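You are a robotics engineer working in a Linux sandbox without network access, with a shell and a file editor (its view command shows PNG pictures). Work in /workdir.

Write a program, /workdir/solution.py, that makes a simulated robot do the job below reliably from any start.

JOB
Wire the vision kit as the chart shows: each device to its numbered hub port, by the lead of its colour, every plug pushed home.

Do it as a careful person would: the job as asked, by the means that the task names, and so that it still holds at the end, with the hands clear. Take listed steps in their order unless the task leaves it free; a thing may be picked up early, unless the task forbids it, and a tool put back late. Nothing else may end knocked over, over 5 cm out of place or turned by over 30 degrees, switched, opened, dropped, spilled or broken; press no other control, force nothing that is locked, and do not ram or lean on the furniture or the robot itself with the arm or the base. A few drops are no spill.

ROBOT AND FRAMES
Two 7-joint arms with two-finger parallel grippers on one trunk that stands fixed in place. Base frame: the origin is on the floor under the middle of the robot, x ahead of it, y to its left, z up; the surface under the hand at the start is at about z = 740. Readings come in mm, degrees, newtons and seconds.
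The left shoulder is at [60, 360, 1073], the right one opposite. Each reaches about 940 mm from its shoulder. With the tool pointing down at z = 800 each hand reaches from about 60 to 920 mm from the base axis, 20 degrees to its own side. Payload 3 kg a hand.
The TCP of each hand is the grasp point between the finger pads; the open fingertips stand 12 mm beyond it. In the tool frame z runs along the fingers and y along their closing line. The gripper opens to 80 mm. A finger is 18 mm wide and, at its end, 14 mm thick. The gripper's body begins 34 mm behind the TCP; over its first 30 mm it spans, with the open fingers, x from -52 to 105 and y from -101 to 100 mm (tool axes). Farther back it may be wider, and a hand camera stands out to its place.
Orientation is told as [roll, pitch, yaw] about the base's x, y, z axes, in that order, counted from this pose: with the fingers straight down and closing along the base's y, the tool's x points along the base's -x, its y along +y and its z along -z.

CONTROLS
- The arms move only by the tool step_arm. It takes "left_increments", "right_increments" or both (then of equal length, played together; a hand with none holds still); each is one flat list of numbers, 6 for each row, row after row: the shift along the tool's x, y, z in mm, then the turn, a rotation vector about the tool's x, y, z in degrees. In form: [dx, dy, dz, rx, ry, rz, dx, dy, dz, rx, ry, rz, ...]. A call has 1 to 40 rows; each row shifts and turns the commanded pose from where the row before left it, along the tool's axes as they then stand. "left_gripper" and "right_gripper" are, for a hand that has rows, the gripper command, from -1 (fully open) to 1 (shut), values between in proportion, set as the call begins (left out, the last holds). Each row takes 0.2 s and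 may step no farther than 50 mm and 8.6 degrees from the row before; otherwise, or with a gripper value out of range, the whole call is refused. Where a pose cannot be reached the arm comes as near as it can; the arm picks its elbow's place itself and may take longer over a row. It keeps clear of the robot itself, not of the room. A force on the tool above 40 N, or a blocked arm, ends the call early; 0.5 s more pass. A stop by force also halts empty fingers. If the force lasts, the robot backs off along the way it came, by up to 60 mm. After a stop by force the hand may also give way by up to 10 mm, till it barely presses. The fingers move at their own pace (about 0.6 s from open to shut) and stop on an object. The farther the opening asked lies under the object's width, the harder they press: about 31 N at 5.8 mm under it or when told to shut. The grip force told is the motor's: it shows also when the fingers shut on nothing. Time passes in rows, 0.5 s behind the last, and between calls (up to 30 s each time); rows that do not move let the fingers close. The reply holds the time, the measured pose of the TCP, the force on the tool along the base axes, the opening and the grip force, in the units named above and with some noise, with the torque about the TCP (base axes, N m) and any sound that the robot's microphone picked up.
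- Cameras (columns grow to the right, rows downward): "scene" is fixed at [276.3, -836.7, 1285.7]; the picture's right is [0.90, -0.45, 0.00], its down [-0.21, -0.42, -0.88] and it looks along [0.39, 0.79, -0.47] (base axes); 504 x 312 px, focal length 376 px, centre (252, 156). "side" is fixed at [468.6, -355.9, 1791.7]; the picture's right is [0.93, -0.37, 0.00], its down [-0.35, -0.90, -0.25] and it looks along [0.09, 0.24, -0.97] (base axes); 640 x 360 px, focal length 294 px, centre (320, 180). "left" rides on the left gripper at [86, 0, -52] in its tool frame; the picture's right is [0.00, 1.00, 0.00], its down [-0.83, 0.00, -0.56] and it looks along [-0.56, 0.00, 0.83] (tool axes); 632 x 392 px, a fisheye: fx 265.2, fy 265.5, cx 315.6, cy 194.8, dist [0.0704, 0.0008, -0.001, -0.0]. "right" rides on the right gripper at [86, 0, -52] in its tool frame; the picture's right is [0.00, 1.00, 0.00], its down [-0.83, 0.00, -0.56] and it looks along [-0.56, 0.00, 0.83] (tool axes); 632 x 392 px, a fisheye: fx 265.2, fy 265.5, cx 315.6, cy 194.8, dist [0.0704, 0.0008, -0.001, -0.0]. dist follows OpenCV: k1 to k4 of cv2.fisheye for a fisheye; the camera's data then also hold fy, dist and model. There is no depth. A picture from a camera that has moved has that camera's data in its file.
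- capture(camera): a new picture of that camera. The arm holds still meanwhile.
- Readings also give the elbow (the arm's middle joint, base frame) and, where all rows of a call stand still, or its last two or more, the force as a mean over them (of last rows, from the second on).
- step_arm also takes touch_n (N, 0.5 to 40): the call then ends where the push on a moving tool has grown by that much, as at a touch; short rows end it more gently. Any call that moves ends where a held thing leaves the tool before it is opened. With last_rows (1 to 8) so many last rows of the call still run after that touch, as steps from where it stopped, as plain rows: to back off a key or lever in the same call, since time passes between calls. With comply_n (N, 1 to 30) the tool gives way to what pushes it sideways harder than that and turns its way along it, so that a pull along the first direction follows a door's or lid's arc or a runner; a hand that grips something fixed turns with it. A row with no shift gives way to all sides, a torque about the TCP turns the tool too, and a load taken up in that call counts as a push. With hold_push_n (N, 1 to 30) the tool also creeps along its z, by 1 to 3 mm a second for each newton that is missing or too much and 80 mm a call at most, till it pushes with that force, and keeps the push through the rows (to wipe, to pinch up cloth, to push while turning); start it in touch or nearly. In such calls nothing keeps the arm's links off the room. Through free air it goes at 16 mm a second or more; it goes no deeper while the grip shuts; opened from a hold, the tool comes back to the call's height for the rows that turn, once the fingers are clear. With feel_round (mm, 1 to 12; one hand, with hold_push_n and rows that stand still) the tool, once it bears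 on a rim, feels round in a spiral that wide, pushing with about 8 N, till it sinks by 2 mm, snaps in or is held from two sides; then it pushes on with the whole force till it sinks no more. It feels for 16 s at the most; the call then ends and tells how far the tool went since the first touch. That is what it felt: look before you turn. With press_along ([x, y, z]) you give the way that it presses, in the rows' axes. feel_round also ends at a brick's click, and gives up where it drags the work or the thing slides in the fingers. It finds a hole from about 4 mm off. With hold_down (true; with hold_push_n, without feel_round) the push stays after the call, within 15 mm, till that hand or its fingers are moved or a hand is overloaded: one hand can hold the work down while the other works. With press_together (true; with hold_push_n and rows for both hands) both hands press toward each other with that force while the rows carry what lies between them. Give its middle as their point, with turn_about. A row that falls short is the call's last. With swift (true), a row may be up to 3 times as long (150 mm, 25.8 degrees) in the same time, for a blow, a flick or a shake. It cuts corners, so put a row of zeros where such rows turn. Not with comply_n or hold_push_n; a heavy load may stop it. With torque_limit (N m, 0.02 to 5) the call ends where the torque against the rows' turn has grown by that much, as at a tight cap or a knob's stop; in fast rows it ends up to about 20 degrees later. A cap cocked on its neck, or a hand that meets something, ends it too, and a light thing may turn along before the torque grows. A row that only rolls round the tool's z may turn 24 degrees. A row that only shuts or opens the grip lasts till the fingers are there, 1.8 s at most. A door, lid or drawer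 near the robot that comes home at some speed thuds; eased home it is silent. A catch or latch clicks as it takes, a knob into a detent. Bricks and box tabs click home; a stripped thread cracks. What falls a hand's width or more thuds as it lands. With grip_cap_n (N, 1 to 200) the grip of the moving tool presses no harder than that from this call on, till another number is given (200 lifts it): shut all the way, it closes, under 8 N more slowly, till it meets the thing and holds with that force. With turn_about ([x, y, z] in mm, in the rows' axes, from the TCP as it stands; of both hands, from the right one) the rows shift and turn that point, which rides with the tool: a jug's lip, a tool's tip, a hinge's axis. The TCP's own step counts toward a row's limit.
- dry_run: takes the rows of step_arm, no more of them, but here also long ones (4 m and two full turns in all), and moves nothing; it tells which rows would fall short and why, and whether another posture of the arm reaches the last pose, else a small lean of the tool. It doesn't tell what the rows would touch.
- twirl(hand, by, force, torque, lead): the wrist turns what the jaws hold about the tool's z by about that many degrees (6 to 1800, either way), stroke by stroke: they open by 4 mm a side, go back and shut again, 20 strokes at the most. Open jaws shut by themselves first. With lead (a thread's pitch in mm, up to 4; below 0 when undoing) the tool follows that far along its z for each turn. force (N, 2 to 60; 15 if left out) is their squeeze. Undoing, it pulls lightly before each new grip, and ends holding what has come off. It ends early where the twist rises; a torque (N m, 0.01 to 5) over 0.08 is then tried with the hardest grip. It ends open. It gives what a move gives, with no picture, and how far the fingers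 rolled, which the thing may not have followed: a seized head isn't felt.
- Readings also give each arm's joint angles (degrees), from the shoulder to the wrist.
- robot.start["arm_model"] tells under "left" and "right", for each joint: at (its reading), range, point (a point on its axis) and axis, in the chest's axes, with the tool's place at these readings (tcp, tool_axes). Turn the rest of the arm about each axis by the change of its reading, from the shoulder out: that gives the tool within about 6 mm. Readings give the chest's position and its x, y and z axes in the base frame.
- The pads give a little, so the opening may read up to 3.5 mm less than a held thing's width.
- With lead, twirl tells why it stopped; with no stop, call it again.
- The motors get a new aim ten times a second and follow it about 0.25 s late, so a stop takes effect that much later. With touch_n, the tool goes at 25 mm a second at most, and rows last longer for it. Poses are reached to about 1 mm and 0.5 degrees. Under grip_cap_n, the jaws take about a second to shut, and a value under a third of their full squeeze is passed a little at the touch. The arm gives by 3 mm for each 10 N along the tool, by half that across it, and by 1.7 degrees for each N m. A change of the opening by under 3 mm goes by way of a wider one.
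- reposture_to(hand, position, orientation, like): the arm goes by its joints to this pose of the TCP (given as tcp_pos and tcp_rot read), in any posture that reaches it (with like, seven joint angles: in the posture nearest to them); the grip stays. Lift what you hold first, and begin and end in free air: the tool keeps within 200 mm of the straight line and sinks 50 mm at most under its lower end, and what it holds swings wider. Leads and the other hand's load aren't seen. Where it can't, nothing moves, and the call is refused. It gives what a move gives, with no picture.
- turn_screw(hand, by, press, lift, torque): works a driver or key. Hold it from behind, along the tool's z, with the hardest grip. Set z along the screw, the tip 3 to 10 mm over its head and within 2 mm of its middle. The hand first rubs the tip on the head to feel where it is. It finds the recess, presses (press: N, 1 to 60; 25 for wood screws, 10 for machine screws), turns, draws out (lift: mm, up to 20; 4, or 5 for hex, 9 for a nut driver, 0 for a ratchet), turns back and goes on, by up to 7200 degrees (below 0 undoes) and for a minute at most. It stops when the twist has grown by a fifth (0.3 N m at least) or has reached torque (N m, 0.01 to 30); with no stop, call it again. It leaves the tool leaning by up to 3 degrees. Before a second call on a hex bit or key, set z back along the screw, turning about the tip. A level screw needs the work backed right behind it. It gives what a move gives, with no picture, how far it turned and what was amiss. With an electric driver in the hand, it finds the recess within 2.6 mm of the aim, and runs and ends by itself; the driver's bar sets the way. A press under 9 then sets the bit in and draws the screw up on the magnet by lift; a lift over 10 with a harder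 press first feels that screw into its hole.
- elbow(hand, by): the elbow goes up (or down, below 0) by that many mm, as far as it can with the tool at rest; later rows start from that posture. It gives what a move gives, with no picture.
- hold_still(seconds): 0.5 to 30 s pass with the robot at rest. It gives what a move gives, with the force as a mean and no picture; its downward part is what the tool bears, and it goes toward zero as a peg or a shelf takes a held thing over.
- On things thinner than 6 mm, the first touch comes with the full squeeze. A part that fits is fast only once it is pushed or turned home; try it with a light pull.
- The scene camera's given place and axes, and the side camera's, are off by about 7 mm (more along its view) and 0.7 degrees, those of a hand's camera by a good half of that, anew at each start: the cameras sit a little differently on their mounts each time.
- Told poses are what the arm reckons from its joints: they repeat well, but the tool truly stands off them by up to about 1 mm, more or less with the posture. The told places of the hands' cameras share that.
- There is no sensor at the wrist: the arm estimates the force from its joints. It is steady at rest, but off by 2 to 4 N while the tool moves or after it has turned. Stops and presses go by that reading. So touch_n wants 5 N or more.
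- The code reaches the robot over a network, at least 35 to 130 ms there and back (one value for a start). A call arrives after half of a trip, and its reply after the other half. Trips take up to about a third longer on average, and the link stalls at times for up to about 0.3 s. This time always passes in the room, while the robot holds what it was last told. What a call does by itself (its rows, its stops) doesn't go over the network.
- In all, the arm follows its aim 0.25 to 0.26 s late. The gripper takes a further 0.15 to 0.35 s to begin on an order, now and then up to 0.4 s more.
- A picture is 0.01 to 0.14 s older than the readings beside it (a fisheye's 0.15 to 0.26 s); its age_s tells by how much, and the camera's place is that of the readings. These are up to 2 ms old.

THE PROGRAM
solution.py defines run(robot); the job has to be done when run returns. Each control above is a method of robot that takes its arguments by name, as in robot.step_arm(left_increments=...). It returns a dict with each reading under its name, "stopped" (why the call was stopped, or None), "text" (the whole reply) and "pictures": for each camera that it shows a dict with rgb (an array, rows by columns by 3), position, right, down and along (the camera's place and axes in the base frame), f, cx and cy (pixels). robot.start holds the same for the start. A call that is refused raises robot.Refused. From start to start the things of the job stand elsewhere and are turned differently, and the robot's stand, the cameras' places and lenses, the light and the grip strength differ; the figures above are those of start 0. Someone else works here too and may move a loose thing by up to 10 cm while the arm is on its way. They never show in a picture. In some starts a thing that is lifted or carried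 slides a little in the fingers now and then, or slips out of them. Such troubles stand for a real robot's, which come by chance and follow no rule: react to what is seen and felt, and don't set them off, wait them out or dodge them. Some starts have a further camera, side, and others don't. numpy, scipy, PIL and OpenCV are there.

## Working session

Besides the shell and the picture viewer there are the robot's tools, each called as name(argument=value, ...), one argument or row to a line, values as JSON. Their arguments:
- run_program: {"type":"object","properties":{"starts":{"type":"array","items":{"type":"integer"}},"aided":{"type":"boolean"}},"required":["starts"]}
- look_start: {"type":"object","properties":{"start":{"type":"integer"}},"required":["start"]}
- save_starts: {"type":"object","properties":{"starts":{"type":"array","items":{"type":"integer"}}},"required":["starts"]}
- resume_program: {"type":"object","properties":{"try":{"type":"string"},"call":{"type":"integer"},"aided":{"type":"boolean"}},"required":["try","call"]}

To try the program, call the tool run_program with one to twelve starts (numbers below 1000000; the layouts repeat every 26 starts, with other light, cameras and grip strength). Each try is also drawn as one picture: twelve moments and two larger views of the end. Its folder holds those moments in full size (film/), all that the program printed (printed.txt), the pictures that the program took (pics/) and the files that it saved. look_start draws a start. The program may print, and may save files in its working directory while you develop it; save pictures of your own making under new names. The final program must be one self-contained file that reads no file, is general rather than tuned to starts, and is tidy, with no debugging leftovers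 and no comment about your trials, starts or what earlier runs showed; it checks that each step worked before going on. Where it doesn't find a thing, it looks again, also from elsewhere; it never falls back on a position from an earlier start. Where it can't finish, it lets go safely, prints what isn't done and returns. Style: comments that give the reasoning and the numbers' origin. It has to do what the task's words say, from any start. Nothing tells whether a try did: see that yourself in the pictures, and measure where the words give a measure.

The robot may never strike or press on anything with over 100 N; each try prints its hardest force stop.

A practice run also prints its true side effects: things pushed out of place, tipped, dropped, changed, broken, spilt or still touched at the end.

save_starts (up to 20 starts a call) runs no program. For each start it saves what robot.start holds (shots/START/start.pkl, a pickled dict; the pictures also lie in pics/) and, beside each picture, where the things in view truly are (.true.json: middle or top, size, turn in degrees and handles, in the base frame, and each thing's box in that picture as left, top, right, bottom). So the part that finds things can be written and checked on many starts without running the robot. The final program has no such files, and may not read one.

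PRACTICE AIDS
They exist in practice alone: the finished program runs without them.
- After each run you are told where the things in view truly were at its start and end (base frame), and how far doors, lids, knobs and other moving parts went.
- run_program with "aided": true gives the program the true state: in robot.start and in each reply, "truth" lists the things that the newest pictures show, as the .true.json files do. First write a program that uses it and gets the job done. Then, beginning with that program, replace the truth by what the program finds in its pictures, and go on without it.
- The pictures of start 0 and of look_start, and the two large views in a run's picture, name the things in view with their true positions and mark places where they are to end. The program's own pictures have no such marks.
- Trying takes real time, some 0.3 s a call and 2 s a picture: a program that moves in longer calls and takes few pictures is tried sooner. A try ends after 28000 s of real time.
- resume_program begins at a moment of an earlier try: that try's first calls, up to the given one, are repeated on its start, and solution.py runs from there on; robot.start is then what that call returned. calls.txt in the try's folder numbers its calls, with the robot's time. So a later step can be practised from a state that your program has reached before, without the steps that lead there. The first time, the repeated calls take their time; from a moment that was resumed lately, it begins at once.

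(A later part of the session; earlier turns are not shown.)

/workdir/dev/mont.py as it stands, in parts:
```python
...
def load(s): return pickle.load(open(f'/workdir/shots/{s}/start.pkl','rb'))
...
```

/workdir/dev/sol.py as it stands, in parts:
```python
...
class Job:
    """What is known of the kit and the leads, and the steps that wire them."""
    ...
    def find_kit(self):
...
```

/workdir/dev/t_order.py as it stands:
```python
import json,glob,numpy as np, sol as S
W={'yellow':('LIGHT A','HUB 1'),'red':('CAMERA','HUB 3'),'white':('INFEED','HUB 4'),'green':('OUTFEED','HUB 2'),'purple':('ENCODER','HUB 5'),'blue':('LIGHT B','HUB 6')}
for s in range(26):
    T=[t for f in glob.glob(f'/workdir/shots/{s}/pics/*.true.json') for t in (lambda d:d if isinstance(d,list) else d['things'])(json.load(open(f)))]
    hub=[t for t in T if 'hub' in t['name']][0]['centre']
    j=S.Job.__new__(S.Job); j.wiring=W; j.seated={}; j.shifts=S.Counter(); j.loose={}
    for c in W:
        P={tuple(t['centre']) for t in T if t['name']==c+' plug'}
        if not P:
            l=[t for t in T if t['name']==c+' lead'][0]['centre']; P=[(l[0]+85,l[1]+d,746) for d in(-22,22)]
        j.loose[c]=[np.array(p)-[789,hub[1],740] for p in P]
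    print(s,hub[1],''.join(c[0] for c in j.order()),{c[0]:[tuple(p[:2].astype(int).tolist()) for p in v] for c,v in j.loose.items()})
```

```bash
cd /workdir/dev; python3 - <<'E'
t=open('t_order.py').read()
t=t.replace("    hub=[t for t in T if 'hub' in t['name']][0]['centre']\n","    import pickle,types; j=S.Job(types.SimpleNamespace(start=pickle.load(open(f'/workdir/shots/{s}/start.pkl','rb')))); j.find_kit(); hub=(j.hands[0].kit.at/50).round()*50\n")
t=t.replace("print(s,hub[1],","print(s,'|',hub[1],'|',")
open('t_order.py','w').write(t)
E
python3 t_order.py | tr -d "' "
```

```text
0|-100.0|gywrpb{y:[(-74,150),(-62,103)],r:[(-172,377),(-160,331)],w:[(-77,11),(-51,-29)],g:[(-55,232),(-15,206)],p:[(-42,-330),(-55,-283)],b:[(-30,-299),(-30,-255)]}
1|50.0|grywpb{y:[(-51,119),(-98,130)],r:[(-115,351),(-100,305)],w:[(-86,12),(-52,-22)],g:[(-184,171),(-144,143)],p:[(-68,-317),(-90,-274)],b:[(-83,-264),(-83,-220)]}
2|50.0|gywrpb{y:[(-91,96),(-51,69)],r:[(-206,327),(-160,313)],w:[(-66,-40),(-103,-9)],g:[(-47,218),(-19,179)],p:[(-94,-252),(-73,-293)],b:[(-39,-247),(-39,-203)]}
3|50.0|gywrbp{y:[(-82,129),(-56,88)],r:[(72,399),(25,409)],w:[(-82,-57),(-108,-17)],g:[(-38,240),(-26,194)],p:[(-18,-281),(-57,-253)],b:[(-70,-266),(-70,-222)]}
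4|-50.0|bgrywp{y:[(-102,106),(-67,72)],r:[(-12,325),(-56,345)],w:[(-101,-1),(-65,-33)],g:[(-30,212),(-25,165)],p:[(-30,-251),(-30,-202)],b:[(-40,-229),(-40,-185)]}
5|-50.0|wpbgry{y:[(-69,74),(-76,122)],r:[(-120,313),(-162,337)],w:[(-38,-38),(-69,-2)],g:[(-90,223),(-47,201)],p:[(-100,-267),(-82,-311)],b:[(-28,-240),(-28,-196)]}
6|-50.0|gywrpb{y:[(-117,105),(-88,60)],r:[(-196,325),(-191,277)],w:[(-70,4),(-56,-41)],g:[(-22,148),(-64,171)],p:[(-81,-276),(-89,-229)],b:[(-56,-239),(-56,-195)]}
7|-50.0|gywrpb{y:[(-70,89),(-92,132)],r:[(-166,325),(-174,373)],w:[(-55,-32),(-81,8)],g:[(-84,220),(-44,194)],p:[(-91,-257),(-72,-302)],b:[(-48,-260),(-48,-216)]}
8|-50.0|wbpgyr{y:[(-38,103),(-69,139)],r:[(-84,364),(-106,407)],w:[(-78,-52),(-111,-17)],g:[(-28,234),(-57,273)],p:[(-48,-272),(-43,-240)],b:[(-81,-255),(-81,-211)]}
9|50.0|gywrpb{y:[(-96,115),(-72,73)],r:[(-206,339),(-196,292)],w:[(-87,5),(-60,-34)],g:[(-30,169),(-59,207)],p:[(-36,-324),(-66,-287)],b:[(-102,-213),(-102,-169)]}
10|-50.0|gywrpb{y:[(-69,72),(-102,107)],r:[(-124,303),(-146,346)],w:[(-100,-1),(-64,-33)],g:[(-188,149),(-183,102)],p:[(-43,-299),(-80,-268)],b:[(-29,-296),(-29,-252)]}
11|-100.0|gywrpb{y:[(-80,131),(-58,88)],r:[(-121,379),(-82,350)],w:[(-66,-29),(-111,-13)],g:[(-213,160),(-170,139)],p:[(-122,-261),(-93,-299)],b:[(-37,-255),(-37,-211)]}
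12|-150.0|gywrpb{y:[(-100,100),(-55,83)],r:[(-45,434),(-34,387)],w:[(-93,-2),(-68,-43)],g:[(-57,220),(-11,207)],p:[(-28,-320),(-65,-290)],b:[(-64,-282),(-64,-238)]}
13|-50.0|gywrpb{y:[(-69,120),(-47,78)],r:[(-45,380),(-90,396)],w:[(-72,-50),(-102,-13)],g:[(-103,182),(-121,227)],p:[(-66,-294),(-24,-318)],b:[(-89,-246),(-89,-202)]}
14|-50.0|wgpryb{y:[(-91,132),(-55,99)],r:[(-96,354),(-56,327)],w:[(-92,-2),(-72,-45)],g:[(-60,242),(-38,222)],p:[(-49,-278),(-107,-259)],b:[(-34,-301),(-34,-257)]}
15|-50.0|gywrpb{y:[(-58,79),(-98,106)],r:[(-55,400),(-30,358)],w:[(-90,-7),(-59,-44)],g:[(-180,99),(-216,127)],p:[(-67,-273),(-27,-299)],b:[(-55,-226),(-55,-182)]}
16|50.0|wpbgry{y:[(-57,74),(-88,111)],r:[(-14,282),(-52,312)],w:[(-39,-52),(-72,-17)],g:[(-63,207),(-98,241)],p:[(-30,-322),(-63,-287)],b:[(-54,-222),(-54,-178)]}
17|-50.0|grywpb{y:[(-63,149),(-38,108)],r:[(-154,252),(-187,287)],w:[(-67,-35),(-111,-16)],g:[(-202,146),(-211,193)],p:[(-57,-289),(-33,-331)],b:[(-16,-279),(-16,-235)]}
18|50.0|grywpb{y:[(-42,110),(-66,152)],r:[(-65,373),(-43,331)],w:[(-83,-44),(-127,-26)],g:[(-190,97),(-225,130)],p:[(-84,-274),(-63,-317)],b:[(-92,-278),(-92,-234)]}
19|50.0|gywrpb{y:[(-111,112),(-72,84)],r:[(-151,329),(-181,367)],w:[(-106,-8),(-78,-45)],g:[(-53,175),(-88,208)],p:[(-102,-276),(-60,-300)],b:[(-71,-252),(-71,-208)]}
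20|-50.0|gywrpb{y:[(-83,130),(-41,108)],r:[(22,433),(48,392)],w:[(-77,-1),(-49,-41)],g:[(-76,240),(-34,217)],p:[(-29,-266),(-22,-307)],b:[(-41,-287),(-41,-243)]}
21|-50.0|wpbgry{y:[(-60,67),(-91,105)],r:[(-42,349),(-37,302)],w:[(-85,-29),(-65,-53)],g:[(-80,196),(-107,236)],p:[(-66,-266),(-113,-254)],b:[(-39,-251),(-39,-207)]}
22|50.0|wbpgry{y:[(-43,115),(-90,124)],r:[(-13,343),(-59,354)],w:[(-70,-1),(-53,-46)],g:[(-96,208),(-51,193)],p:[(-22,-290),(-37,-244)],b:[(-98,-183),(-98,-139)]}
23|-100.0|grywpb{y:[(-56,106),(-72,151)],r:[(-146,387),(-124,345)],w:[(-84,-49),(-114,-11)],g:[(-94,230),(-50,212)],p:[(-70,-274),(-33,-304)],b:[(-71,-287),(-71,-243)]}
24|50.0|gywrpb{y:[(-48,70),(-86,100)],r:[(-221,273),(-177,254)],w:[(-53,-33),(-40,-51)],g:[(-67,249),(-30,218)],p:[(-75,-286),(-36,-315)],b:[(-36,-285),(-36,-241)]}
25|50.0|gywrpb{y:[(-50,148),(-38,104)],r:[(-179,308),(-209,346)],w:[(-44,-6),(-66,32)],g:[(-130,160),(-174,168)],p:[(-104,-260),(-63,-287)],b:[(-99,-238),(-99,-194)]}
```

run_program(
  starts=[1,2,3,4,5,6,7,8,9,10,11,12],
  aided=true,
)

```text
start 1: the program ran to its end; ended at 755 s after 490 calls; force stops 0; side effects: none; picture: runs/012_start1/film.png
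truly, at the start (base frame, mm): yellow lead middle [661.0, 75.0, 743.0]; yellow plug middle [691.0, 180.0, 746.0], turned -14.0 degrees; yellow plug middle [738.0, 169.0, 746.0], turned -14.0 degrees; red lead middle [571.0, 343.0, 743.0]; red plug middle [674.0, 401.0, 746.0], turned -72.0 degrees; red plug middle [689.0, 355.0, 746.0], turned -72.0 degrees; white lead middle [638.0, -36.0, 743.0]; white plug middle [703.0, 62.0, 746.0], turned -45.0 degrees; white plug middle [737.0, 28.0, 746.0], turned -45.0 degrees; green lead middle [560.0, 112.0, 743.0]; green plug middle [605.0, 221.0, 746.0], turned -34.0 degrees; green plug middle [645.0, 193.0, 746.0], turned -34.0 degrees; purple lead middle [607.0, -298.0, 743.0]; purple plug middle [699.0, -224.0, 746.0], turned -63.0 degrees; purple plug middle [721.0, -267.0, 746.0], turned -63.0 degrees; blue lead middle [621.0, -192.0, 743.0]
truly, at the end (base frame, mm): yellow lead middle [687.0, 255.0, 768.0]; yellow plug middle [775.0, 389.0, 785.0], turned -86.0 degrees; yellow plug middle [776.0, 135.0, 785.0], turned -90.0 degrees; red lead middle [683.0, 203.0, 767.0]; red plug middle [776.0, 305.0, 785.0], turned -90.0 degrees; red plug middle [776.0, 67.0, 785.0], turned -91.0 degrees; white lead middle [671.0, 127.0, 764.0]; white plug middle [776.0, 220.0, 785.0], turned -90.0 degrees; white plug middle [776.0, 33.0, 785.0], turned -90.0 degrees; green lead middle [677.0, -12.0, 764.0]; green plug middle [776.0, 101.0, 785.0], turned -90.0 degrees; green plug middle [776.0, -120.0, 785.0], turned -91.0 degrees; purple lead middle [679.0, -87.0, 762.0]; purple plug middle [776.0, -1.0, 785.0], turned -89.0 degrees; purple plug middle [776.0, -205.0, 785.0], turned -90.0 degrees; blue lead middle [683.0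, -160.0, 765.0]
  -0.2]
[372 572s] order ('white',)
[379 581s]     white [(0.6, -132, -147, 7, 71, -1), (1.0, -192, -161, 7, 67, -1)] [185, 215]
[379 581s]     plans [(10.7, 'INFEED', -161), (7.1, 'lay', -161), (11.7, 'tow', -146), (11.9, 'tow', -161)]
[379 581s] ACT 379 white lay right c7.1 [-193.3 -165.1   15.1] yaw 55 tilt 12 open 31.04 -> [-147.3   30.2   15. ] 78 z 50.0
[381 592s]     hover 3.04 0.0 0.0
[383 596s]     down [ 0.1 -0.1 -0. ] [ 0.3 -0.5  1. ]
[384 597s]     grip 12.4 21.7 [ 0.1 -0.  -0.1] [ 0.4 -0.3  1.3]
[390 607s] order ('white',)
[396 613s]     white [(0.07, 194, -591, 34, 117, 1), (-0.84, 62, 233, 70, 14, 25), (1.0, -147, 33, 8, 56, 0), (0.53, -100, -155, 7, 12, -1)] [170, 175]
[396 613s]     plans [(1.1, 'INFEED', 32)]
[396 613s] ACT 396 white INFEED left c1.1 [-151.3   25.8   17.4] yaw 44 tilt 25 open 25.04 -> [-38.5 170.   54.6] 0 z 80.0
[399 622s]     hover 2.97 0.0 0.0
[401 626s]     down [ 0.4  0.6 -0.4] [-1.9  1.1 -0.3]
[402 627s]     grip 12.4 21.4 [0.4 0.5 0. ] [-0.8  0.9  0.7]
[408 638s]     push [-2.   0.3  1.2] 12.4 [-1.8  0.3 -2.5] [[7.2, -0.1, 0.6]]
[410 642s] order ('white',)
[418 651s]     white [(0.68, -118, -67, 8, -62, -8), (0.71, -285, -224, 7, 97, -1)] [15, 325]
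[424 658s]     white [(0.29, -117, -64, 7, 113, 0), (0.5, -118, -67, 9, -57, -10), (-0.17, 60, 243, 18, 122, 0)] []
[430 664s]     white [(0.82, -118, -67, 7, -66, 0), (-0.12, 151, -481, 82, 147, -54), (-0.02, 163, 298, 88, -40, 54)] [315]
[430 664s]     plans [(8.8, 'tow', -67)]
[430 664s] ACT 430 white tow right c8.8 [-176.4   47.8   13.4] yaw -58 tilt 0 open 18.0 -> [-226.3  145.8   13.4] -58 z 25.0
[432 672s]     hover 1.64 0.0 0.0
[434 674s]     down [-0.   0.6 -0.3] [0.2 0.4 0.7]
[435 676s]     grip 3.1 22.0 [ 0.2  0.6 -0.2] [0.1 1.2 1.2]
[441 684s] order ('white',)
[449 696s]     fills INFEED 0.0 0.0
[449 696s]     white [(0.94, -157, 38, 7, -60, -1)] [360]
[449 696s]     plans [(0.3, 'HUB 4', 38)]
[449 696s] ACT 449 white HUB 4 left c0.3 [-161.1   45.7   16.1] yaw -60 tilt 25 open 26.0 -> [-38.5 -17.   54.6] 0 z 80.0
[451 701s]     hover 2.76 0.0 0.0
[453 704s]     down [-0.4  0.6  0.2] [-0.3  0.7  0.9]
[454 705s]     grip 12.4 22.2 [-0.4  0.7  0.1] [0.1 0.4 1. ]
[460 717s]     push [-0.2  0.2  0.2] 12.4 [-3.1  1.9  0.8] [[7.0, -0.4, 0.2]]
[470 729s]     fills INFEED 0.0 0.24
[476 734s]     fills INFEED 0.0 0.21
[476 734s]     fills HUB 4 0.0 0.29
[483 745s]     fills HUB 4 0.0 0.29
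All twelve plugs are home as the chart shows.
[490 754s] real 1112.22 cpu 105.83

start 2: the program ran to its end; ended at 1056 s after 665 calls; force stops 0; side effects: none; picture: runs/012_start2/film.png
truly, at the start (base frame, mm): yellow lead middle [646.0, 43.0, 743.0]; yellow plug middle [698.0, 146.0, 746.0], turned -34.0 degrees; yellow plug middle [738.0, 119.0, 746.0], turned -35.0 degrees; red lead middle [574.0, 259.0, 743.0]; red plug middle [583.0, 377.0, 746.0], turned -16.0 degrees; red plug middle [629.0, 363.0, 746.0], turned -16.0 degrees; white lead middle [630.0, -63.0, 743.0]; white plug middle [686.0, 41.0, 746.0], turned -40.0 degrees; white plug middle [723.0, 10.0, 746.0], turned -40.0 degrees; green lead middle [663.0, 179.0, 743.0]; green plug middle [742.0, 268.0, 746.0], turned -53.0 degrees; green plug middle [770.0, 229.0, 747.0], turned -53.0 degrees; purple lead middle [605.0, -279.0, 743.0]; purple plug middle [695.0, -202.0, 746.0], turned -60.0 degrees; purple plug middle [716.0, -243.0, 746.0], turned -63.0 degrees; blue lead middle [665.0, -175.0, 743.0]
truly, at the end (base frame, mm): yellow lead middle [684.0, 263.0, 764.0]; yellow plug middle [775.0, 389.0, 785.0], turned -87.0 degrees; yellow plug middle [776.0, 135.0, 785.0], turned -90.0 degrees; red lead middle [679.0, 184.0, 767.0]; red plug middle [776.0, 305.0, 785.0], turned -90.0 degrees; red plug middle [776.0, 67.0, 785.0], turned -90.0 degrees; white lead middle [672.0, 129.0, 764.0]; white plug middle [776.0, 220.0, 785.0], turned -90.0 degrees; white plug middle [776.0, 33.0, 786.0], turned -90.0 degrees; green lead middle [676.0, -10.0, 763.0]; green plug middle [776.0, 101.0, 785.0], turned -89.0 degrees; green plug middle [776.0, -120.0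, 785.0], turned -91.0 degrees; purple lead middle [676.0, -102.0, 762.0]; purple plug middle [776.0, -1.0, 785.0], turned -90.0 degrees; purple plug middle [776.0, -205.0, 785.0], turned -89.0 degrees; blue lead middle [690.0, -151.0, 767.0]
.0, -126, 351, 6, 57, 0), (1.0, -196, 365, 6, 56, 0)] [195, 200]
[554 889s]     plans [(0.3, 'HUB 3', 350), (10.3, 'CAMERA', 365)]
[554 889s] ACT 554 red HUB 3 left c0.3 [-130.4  343.5   16.1] yaw 57 tilt 25 open 26.0 -> [-38.5  17.   54.6] 0 z 80.0
[556 894s]     hover 2.64 0.0 0.0
[558 897s]     down [-0.3 -0.5  0.2] [1.5 0.4 0.4]
[559 898s]     grip 12.0 28.8 [-0.3 -0.7  0.1] [1.  0.9 0.1]
[565 913s]     push [-1.2  0.8  0.5] 12.0 [-3.2 -0.7 -2.2] [[6.7, 0.1, 0.4]]
[567 916s] order ('red', 'white')
[574 924s]     red [(-0.55, -12, 20, 54, 152, -57), (0.96, -174, 294, 7, 90, -1), (0.37, -21, 28, 52, 14, 4), (0.54, -21, 28, 52, 10, 4), (0.2, -51, 12, 41, -118, -34), (-0.46, 14, 8, -1, -16, -50)] [360]
[580 930s]     fills INFEED 0.0 0.0
[580 930s]     red [(0.96, -173, 294, 7, 90, 0), (0.66, -12, 15, 46, 7, 3), (0.66, -12, 15, 46, 7, 3)] [360]
[580 930s]     plans [(1.5, 'CAMERA', 294)]
[580 930s] ACT 580 red CAMERA left c1.5 [-173.3  283.7   16.2] yaw 78 tilt 28 open 25.04 -> [-40.5 255.   54.7] 0 z 80.0
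[582 935s]     hover 3.0 0.0 0.0
[584 939s]     down [-0.2 -0.3  0. ] [-0.9 -0.2 -1.8]
[585 940s]     grip 12.2 28.7 [-0.2 -0.3  0. ] [-1.  -1.2 -1.5]
[591 952s]     push [-2.1  1.3  0.6] 12.0 [-6.2 -2.5 -3.7] [[6.9, 0.3, 0.6]]
[593 955s] order ('white',)
[601 965s]     white [(0.72, -149, -143, 7, -30, -1)] [30]
[601 965s]     plans []
[601 965s] NOPLAN white
[601 965s] order ('white',)
[607 971s]     white [(0.74, -149, -143, 6, -30, 1)] [35]
[607 971s]     plans [(12.0, 'tow', -143)]
[607 971s] ACT 607 white tow right c12.0 [-180.8 -121.1   15. ] yaw -28 tilt 12 open 25.5 -> [-227.8  -21.6   15. ] -50 z 50.0
[609 976s]     hover 1.46 0.0 0.0
[611 979s]     down [ 0.6 -0.4 -0.6] [ 0.6  0.2 -0.2]
[612 981s]     grip 2.9 29.3 [ 0.1 -0.3 -0.6] [0.8 0.1 0.4]
[618 991s] order ('white',)
[624 996s]     white [(0.98, -203, -52, 7, -49, 0)] [360]
[624 996s]     plans [(0.2, 'HUB 4', -52)]
[624 996s] ACT 624 white HUB 4 right c0.2 [-208.3  -45.8   16.1] yaw -37 tilt 25 open 31.04 -> [-38.5 -17.   54.6] 0 z 80.0
[626 1000s]     hover 3.04 0.0 0.0
[628 1004s]     down [-0.3 -0.3 -0.8] [-0.2  0.6  2.6]
[629 1005s]     grip 12.5 28.8 [ 0.2 -0.2 -0.6] [0.1 1.  1.2]
[635 1017s]     push [0.3 0.  0.4] 12.2 [-0.1 -0.8  1.5] [[6.0, 0.4, 0.3]]
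[650 1033s]     fills HUB 4 0.0 0.29
[658 1045s]     fills INFEED 0.0 0.17
[658 1045s]     fills HUB 4 0.0 0.25
[664 1052s]     fills INFEED 0.0 0.22
All twelve plugs are home as the chart shows.
[665 1056s] real 1566.5 cpu 161.06

start 3: the program ran to its end; ended at 1644 s after 1081 calls; force stops 0; side effects: none; picture: runs/012_start3/film.png
truly, at the start (base frame, mm): yellow lead middle [623.0, 96.0, 743.0]; yellow plug middle [707.0, 179.0, 746.0], turned -57.0 degrees; yellow plug middle [733.0, 138.0, 746.0], turned -57.0 degrees; red lead middle [844.0, 341.0, 746.0]; red plug middle [814.0, 459.0, 747.0], turned -11.0 degrees; red plug middle [861.0, 449.0, 746.0], turned -11.0 degrees; white lead middle [596.0, -49.0, 743.0]; white plug middle [681.0, 33.0, 746.0], turned -58.0 degrees; white plug middle [707.0, -7.0, 746.0], turned -58.0 degrees; green lead middle [645.0, 237.0, 743.0]; green plug middle [751.0, 290.0, 746.0], turned -75.0 degrees; green plug middle [763.0, 244.0, 746.0], turned -75.0 degrees; purple lead middle [685.0, -312.0, 743.0]; purple plug middle [732.0, -203.0, 746.0], turned -35.0 degrees; purple plug middle [771.0, -231.0, 746.0], turned -35.0 degrees; blue lead middle [634.0, -194.0, 743.0]
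truly, at the end (base frame, mm): yellow lead middle [683.0, 260.0, 764.0]; yellow plug middle [776.0, 389.0, 785.0], turned -88.0 degrees; yellow plug middle [776.0, 135.0, 785.0], turned -90.0 degrees; red lead middle [678.0, 181.0, 771.0]; red plug middle [776.0, 305.0, 785.0], turned -90.0 degrees; red plug middle [776.0, 67.0, 785.0], turned -90.0 degrees; white lead middle [673.0, 130.0, 763.0]; white plug middle [776.0, 220.0, 785.0], turned -90.0 degrees; white plug middle [775.0, 33.0, 785.0], turned -89.0 degrees; green lead middle [676.0, -10.0, 764.0]; green plug middle [775.0, 101.0, 785.0], turned -89.0 degrees; green plug middle [776.0, -120.0, 785.0], turned -90.0 degrees; purple lead middle [676.0, -118.0, 766.0]; purple plug middle [776.0, -2.0, 785.0], turned -88.0 degrees; purple plug middle [776.0, -205.0, 785.0], turned -90.0 degrees; blue lead middle [682.0, -165.0, 763.0]
973 1488s]     grip 3.1 31.1 [ 0.1 -0.1 -0.3] [ 0.5  0.2 -0.5]
[979 1496s] order ('purple', 'blue')
[985 1502s]     purple [(-0.26, 14, -11, -6, -59, -33), (-0.21, 18, -15, 11, -7, 6), (-0.35, -10, -45, 7, -162, 1), (0.27, 26, -30, 2, -2, 13), (1.0, -82, -213, 6, 5, 1), (0.05, 5, -24, -2, 164, -27)] [360]
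[985 1502s]     plans [(0.0, 'ENCODER', -213)]
[985 1502s] ACT 985 purple ENCODER right c0.0 [ -90.7 -214.    16.1] yaw 5 tilt 25 open 26.0 -> [ -38.5 -255.    54.6] 0 z 80.0
[987 1506s]     hover 2.71 0.0 0.0
[989 1509s]     down [ 0.5 -0.3  0.1] [-0.3 -0.1 -1. ]
[990 1511s]     grip 12.1 31.1 [ 0.4 -0.1  0. ] [-0.4 -0.1 -0.9]
[996 1520s]     push [0.7 0.3 0.1] 12.1 [-2.3  1.7 -0.8] [[7.0, -0.1, 0.6]]
[998 1523s] order ('blue',)
[1005 1529s]     blue [(0.27, -21, -88, 45, 179, 0), (1.0, -87, -281, 6, -34, 1), (-0.16, -17, -83, 40, 125, -32), (0.07, -5, -43, 7, -162, -1)] [190]
[1005 1529s]     plans [(9.7, 'tow', -280)]
[1005 1529s] ACT 1005 blue tow right c9.7 [-205.3 -174.8   13.4] yaw -48 tilt 0 open 18.0 -> [-211.1  -65.    13.4] -67 z 25.0
[1007 1535s]     hover 1.71 0.0 0.0
[1009 1538s]     down [-0.2  0.4  0.1] [1.2 0.  1.5]
[1010 1540s]     grip 3.1 31.0 [-0.1  0.4  0. ] [1.  0.  1.1]
[1016 1548s] order ('blue',)
[1022 1554s]     blue [(0.93, -142, -208, 6, -58, 1), (0.78, -26, -88, 46, -171, 17)] [185]
[1022 1554s]     plans [(10.1, 'tow', -207)]
[1022 1554s] ACT 1022 blue tow right c10.1 [-189.2 -120.3   13.4] yaw -62 tilt 0 open 18.0 -> [-241.6  -23.5   13.4] -62 z 25.0
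[1024 1563s]     hover 1.78 0.0 0.0
[1026 1566s]     down [0.7 0.8 0.1] [0. 0. 0.]
[1027 1567s]     grip 3.1 30.7 [0.7 0.8 0.1] [-0.1 -0.3 -0.1]
[1033 1576s] order ('blue',)
[1039 1582s]     fills HUB 4 0.0 0.0
[1039 1582s]     blue [(0.96, -187, -119, 6, -58, 0), (-0.03, -29, -86, 34, -174, -44), (-0.03, -37, -86, 38, -175, -43)] [190]
[1039 1582s]     plans [(1.8, 'LIGHT B', -118)]
[1039 1582s] ACT 1039 blue LIGHT B right c1.8 [-191.2 -111.4   16.1] yaw -58 tilt 25 open 26.0 -> [ -38.5 -345.1   53.1] 0 z 80.0
[1041 1586s]     hover 2.84 0.0 0.0
[1043 1589s]     down [-0.4  0.8  0.1] [-0.8  0.7 -0.6]
[1044 1591s]     grip 12.1 30.7 [-0.3  0.6  0.1] [-0.7  0.4 -0.4]
[1050 1605s]     push [ 0.2 -1.2  0. ] 12.1 [-3.2  1.6  1.5] [[6.5, -0.5, 0.3]]
[1066 1623s]     fills HUB 4 0.0 0.29
[1074 1634s]     fills HUB 4 0.0 0.25
[1074 1634s]     fills INFEED 0.0 0.19
[1080 1641s]     fills INFEED 0.0 0.22
All twelve plugs are home as the chart shows.
[1081 1644s] real 2316.16 cpu 197.58

start 4: the program ran to its end; ended at 1076 s after 673 calls; force stops 0; side effects: none; picture: runs/012_start4/film.png
truly, at the start (base frame, mm): yellow lead middle [624.0, -43.0, 743.0]; yellow plug middle [687.0, 56.0, 746.0], turned -45.0 degrees; yellow plug middle [722.0, 22.0, 746.0], turned -45.0 degrees; red lead middle [709.0, 179.0, 743.0]; red plug middle [733.0, 295.0, 746.0], turned -23.0 degrees; red plug middle [777.0, 275.0, 746.0], turned -23.0 degrees; white lead middle [630.0, -153.0, 743.0]; white plug middle [688.0, -51.0, 746.0], turned -42.0 degrees; white plug middle [724.0, -83.0, 746.0], turned -42.0 degrees; green lead middle [646.0, 134.0, 744.0]; green plug middle [759.0, 162.0, 747.0], turned -88.0 degrees; green plug middle [764.0, 115.0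, 747.0], turned -89.0 degrees; purple lead middle [644.0, -284.0, 744.0]; purple plug middle [759.0, -252.0, 747.0], turned -86.0 degrees; purple plug middle [759.0, -301.0, 746.0], turned -85.0 degrees; blue lead middle [664.0, -257.0, 744.0]
truly, at the end (base frame, mm): yellow lead middle [684.0, 161.0, 762.0]; yellow plug middle [775.0, 289.0, 785.0], turned -88.0 degrees; yellow plug middle [775.0, 36.0, 785.0], turned -92.0 degrees; red lead middle [725.0, 52.0, 787.0]; red plug middle [775.0, 203.0, 785.0], turned -83.0 degrees; red plug middle [775.0, -32.0, 785.0], turned -92.0 degrees; white lead middle [693.0, -4.0, 768.0]; white plug middle [776.0, 120.0, 785.0], turned -89.0 degrees; white plug middle [776.0, -67.0, 785.0], turned -90.0 degrees; green lead middle [736.0, -109.0, 784.0]; green plug middle [680.0, 20.0, 751.0], turned -172.0 degrees; green plug middle [775.0, -219.0, 785.0], turned 88.0 degrees; purple lead middle [676.0, -211.0, 763.0]; purple plug middle [775.0, -102.0, 785.0], turned -88.0 degrees; purple plug middle [776.0, -305.0, 785.0], turned -90.0 degrees; blue lead middle [686.0, -250.0, 770.0]
1 [ -35.8 -247.4   16.2] yaw -9 tilt 28 open 31.04 -> [ -40.5 -255.    54.7] 0 z 80.0
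[607 967s]     hover 3.03 0.0 0.0
[609 970s]     down [0.1 0.2 0.1] [-1.1  0.   1. ]
[610 972s]     grip 12.3 22.7 [-0.   0.1 -0.1] [-1.  -0.5  0.8]
[616 982s]     push [-0.   0.2  0.1] 12.2 [-0.9 -2.1 -1.2] [[6.8, 0.3, 0.3]]
[618 985s] order ('green',)
[625 991s]     green [(0.74, -70, 101, 7, -36, -2), (0.71, -70, 101, 7, -36, -2), (0.13, -258, 16, 6, -163, 0), (0.01, -107, 190, 13, 111, 23)] [120]
[632 1003s]     fills HUB 4 0.0 0.29
[632 1003s]     fills INFEED 0.0 0.19
[632 1003s]     green [(0.71, -259, 17, 6, -165, 0), (0.53, -71, 101, 7, -34, -3)] [255, 45]
[632 1003s]     plans [(3.2, 'OUTFEED', 17)]
[632 1003s] ACT 632 green OUTFEED right c3.2 [-252.7   18.8   16.1] yaw 171 tilt 25 open 36.08 -> [ -38.5 -170.    54.6] 0 z 80.0
[635 1014s]     hover 2.6 0.0 0.0
[637 1017s]     down [-0.3  0.6 -0. ] [-2.   1.1  0.3]
[638 1018s]     grip 12.5 23.4 [-0.2  0.5 -0.2] [-2.2  0.7 -0.1]
[644 1035s]     push [ 2.7 -0.2  0.2] 12.3 [-6.   0.7 -4. ] [[7.3, 0.4, 0.5]]
[646 1038s] order ('green',)
[654 1050s]     fills HUB 4 0.0 0.29
[654 1050s]     fills INFEED 0.0 0.19
[654 1050s]     green [(0.86, -110, 71, 11, 97, -16), (0.13, -21, -171, 45, -171, -14), (0.41, -16, -171, 45, -3, 1), (0.12, -21, -170, 45, -170, -14), (-0.25, -11, -205, 21, -124, 29)] [20]
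[654 1050s]     plans []
[654 1050s] NOPLAN green
[654 1050s] order ('green',)
[660 1057s]     fills HUB 4 0.0 0.16
[660 1057s]     fills INFEED 0.0 0.06
[660 1057s]     green [(0.29, 7, -224, 13, -88, -34), (0.85, -109, 71, 10, 98, -16), (0.19, -35, -179, 42, -160, 15), (0.49, -16, -170, 45, -4, 0), (0.0, -5, -217, 16, 179, 2)] [20]
[660 1057s]     plans []
[660 1057s] NOPLAN green
[660 1057s] order ('green',)
[666 1064s]     fills HUB 4 0.0 0.16
[666 1064s]     fills INFEED 0.0 0.06
[666 1064s]     green [(0.88, -110, 71, 11, 98, -16), (-0.16, 22, -235, 8, -30, -19), (0.33, 17, -219, -2, -168, -26), (0.28, -23, -170, 45, -169, -18), (-0.46, -31, -194, 40, -119, 28)] [20]
[666 1064s]     plans []
[666 1064s] NOPLAN green
[666 1064s] order ('green',)
[672 1071s]     fills HUB 4 0.0 0.16
[672 1071s]     fills INFEED 0.0 0.06
[672 1071s]     green [(0.89, -109, 71, 11, 97, -17), (0.46, -16, -171, 45, -4, 0), (-0.11, -40, -182, 45, -141, 26)] [20]
[672 1071s]     plans []
[672 1071s] NOPLAN green
Stopped: the remaining plugs were not found or cannot be reached
Not done: green plug in HUB 2
[673 1076s] real 1743.53 cpu 133.72

start 5: the program ran to its end; ended at 1827 s after 1158 calls; force stops 0; side effects: none; picture: runs/012_start5/film.png
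truly, at the start (base frame, mm): yellow lead middle [603.0, 30.0, 743.0]; yellow plug middle [713.0, 72.0, 746.0], turned -81.0 degrees; yellow plug middle [720.0, 24.0, 746.0], turned -81.0 degrees; red lead middle [591.0, 174.0, 743.0]; red plug middle [627.0, 287.0, 746.0], turned -30.0 degrees; red plug middle [669.0, 263.0, 746.0], turned -30.0 degrees; white lead middle [648.0, -145.0, 743.0]; white plug middle [720.0, -52.0, 746.0], turned -50.0 degrees; white plug middle [751.0, -88.0, 746.0], turned -50.0 degrees; green lead middle [658.0, 65.0, 746.0]; green plug middle [699.0, 173.0, 746.0], turned -27.0 degrees; green plug middle [742.0, 151.0, 746.0], turned -27.0 degrees; purple lead middle [591.0, -384.0, 743.0]; purple plug middle [689.0, -317.0, 747.0], turned -66.0 degrees; purple plug middle [707.0, -361.0, 746.0], turned -68.0 degrees; blue lead middle [676.0, -268.0, 743.0]
truly, at the end (base frame, mm): yellow lead middle [636.0, 54.0, 754.0]; yellow plug middle [644.0, -36.0, 746.0], turned -170.0 degrees; yellow plug middle [772.0, 34.0, 785.0], turned -88.0 degrees; red lead middle [704.0, 88.0, 786.0]; red plug middle [776.0, 205.0, 785.0], turned 91.0 degrees; red plug middle [775.0, -33.0, 785.0], turned -91.0 degrees; white lead middle [665.0, 41.0, 762.0]; white plug middle [775.0, 120.0, 785.0], turned -91.0 degrees; white plug middle [768.0, -57.0, 750.0], turned -114.0 degrees; green lead middle [680.0, -114.0, 763.0]; green plug middle [775.0, 1.0, 785.0], turned -90.0 degrees; green plug middle [775.0, -220.0, 786.0], turned -91.0 degrees; purple lead middle [675.0, -198.0, 762.0]; purple plug middle [776.0, -101.0, 785.0], turned -90.0 degrees; purple plug middle [776.0, -305.0, 785.0], turned -90.0 degrees; blue lead middle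 [683.0, -258.0, 768.0]
05s]     down [-0.1  0.3 -0.6] [-0.1  0.6  0.4]
[1079 1706s]     grip 2.2 39.9 [-0.1  0.2 -0.6] [-0.5  0.6 -0.3]
[1080 1709s]    ! step_arm pop 
[1085 1715s] order ('yellow',)
[1091 1720s]     fills INFEED 0.0 0.0
[1091 1720s]     fills HUB 4 0.0 0.0
[1091 1720s]     yellow [(1.0, -179, 142, 7, 0, 0), (1.0, -136, 62, 7, -5, 0)] [90, 130]
[1091 1720s]     plans [(0.0, 'HUB 1', 61), (1.5, 'LIGHT A', 141)]
[1091 1720s] ACT 1091 yellow HUB 1 left c0.0 [-144.2   62.4   16.1] yaw -5 tilt 25 open 26.0 -> [-38.5  85.   54.6] 0 z 80.0
[1093 1724s]     hover 3.15 0.0 0.0
[1095 1727s]     down [ 0.1  0.7 -0.1] [-0.1 -0.1  0.3]
[1096 1729s]     grip 12.0 39.9 [-0.3  0.8 -0.2] [ 0.2  0.3 -0.3]
[1102 1738s]     push [-1.4 -0.2 -0.1] 12.0 [-1.5  0.1  0.2] [[6.8, -0.1, 0.5]]
[1104 1741s] order ('yellow',)
[1112 1749s]     fills INFEED 0.0 0.0
[1112 1749s]     yellow [(-0.21, 58, 71, 5, -163, -31), (0.81, -13, 85, 45, 0, 2), (0.88, -130, 201, 6, 53, 2), (0.85, -17, 85, 47, 2, 10), (-0.15, -25, 82, 28, -153, -40)] [360]
[1112 1749s]     plans [(8.8, 'tow', 200)]
[1112 1749s] ACT 1112 yellow tow left c8.8 [-216.5   36.7   13.4] yaw -71 tilt 0 open 18.0 -> [-192.9  -39.7   13.4] -58 z 25.0
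[1114 1757s]     hover 1.74 0.0 0.0
[1116 1760s]     down [ 0.6 -0.   0.6] [1.9 0.9 1.1]
[1117 1762s]     grip 3.2 39.6 [0.6 0.2 0.6] [2.3 0.9 0.2]
[1123 1770s] order ('yellow',)
[1129 1776s]     fills INFEED 0.0 0.06
[1129 1776s]     fills HUB 4 0.14 0.0
[1129 1776s] LOST HUB 4
[1129 1776s]     yellow [(-0.07, 17, 85, 14, 7, 29), (0.89, -160, 150, 6, 73, 1)] [185]
[1129 1776s]     plans [(8.8, 'tow', 149)]
[1129 1776s] ACT 1129 yellow tow left c8.8 [-171.6  112.3   13.4] yaw 48 tilt 0 open 25.5 -> [-145.9   63.7   13.4] 69 z 25.0
[1131 1783s]     hover 1.87 0.0 0.0
[1133 1786s]     down [-0.8  0.6 -0.6] [ 0.5  0.  -0.8]
[1134 1788s]     grip 2.2 40.3 [-0.9  0.6 -0.6] [ 0.4  0.3 -0.5]
[1140 1795s] order ('yellow', 'white')
[1146 1801s]     fills INFEED 0.0 0.0
[1146 1801s]     yellow [(1.0, -107, 143, 6, 56, 2), (0.32, 55, 79, 3, 17, 40)] [185]
[1146 1801s]     plans [(8.9, 'tow', 142)]
[1146 1801s] ACT 1146 yellow tow left c8.9 [-196.1   11.2   13.4] yaw -100 tilt 0 open 18.0 -> [-201.7  -68.6   13.4] -90 z 25.0
[1148 1810s]     hover 1.27 0.0 0.0
[1150 1813s]     down [ 0.1 -0.2 -1.2] [ 0.5 -0.8 -0.5]
[1151 1815s]     grip 2.4 40.0 [ 0.  -0.2 -1.2] [ 0.3 -1.2 -0.7]
Stopped: too many attempts failed
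Not done: yellow plug in LIGHT A, white plug in HUB 4
[1158 1827s] real 2704.72 cpu 305.85

start 6: the program ran to its end; ended at 1203 s after 782 calls; force stops 0; side effects: none; picture: runs/012_start6/film.png
truly, at the start (base frame, mm): yellow lead middle [593.0, -36.0, 744.0]; yellow plug middle [672.0, 55.0, 746.0], turned -53.0 degrees; yellow plug middle [701.0, 10.0, 747.0], turned -54.0 degrees; red lead middle [482.0, 238.0, 733.0]; red plug middle [593.0, 275.0, 746.0], turned -83.0 degrees; red plug middle [598.0, 227.0, 747.0], turned -83.0 degrees; white lead middle [617.0, -107.0, 743.0]; white plug middle [719.0, -46.0, 747.0], turned -68.0 degrees; white plug middle [733.0, -91.0, 746.0], turned -71.0 degrees; green lead middle [691.0, 8.0, 743.0]; green plug middle [725.0, 121.0, 746.0], turned -28.0 degrees; green plug middle [767.0, 98.0, 746.0], turned -28.0 degrees; purple lead middle [590.0, -321.0, 743.0]; purple plug middle [700.0, -279.0, 747.0], turned -78.0 degrees; purple plug middle [708.0, -326.0, 746.0], turned -78.0 degrees; blue lead middle [648.0, -267.0, 744.0]
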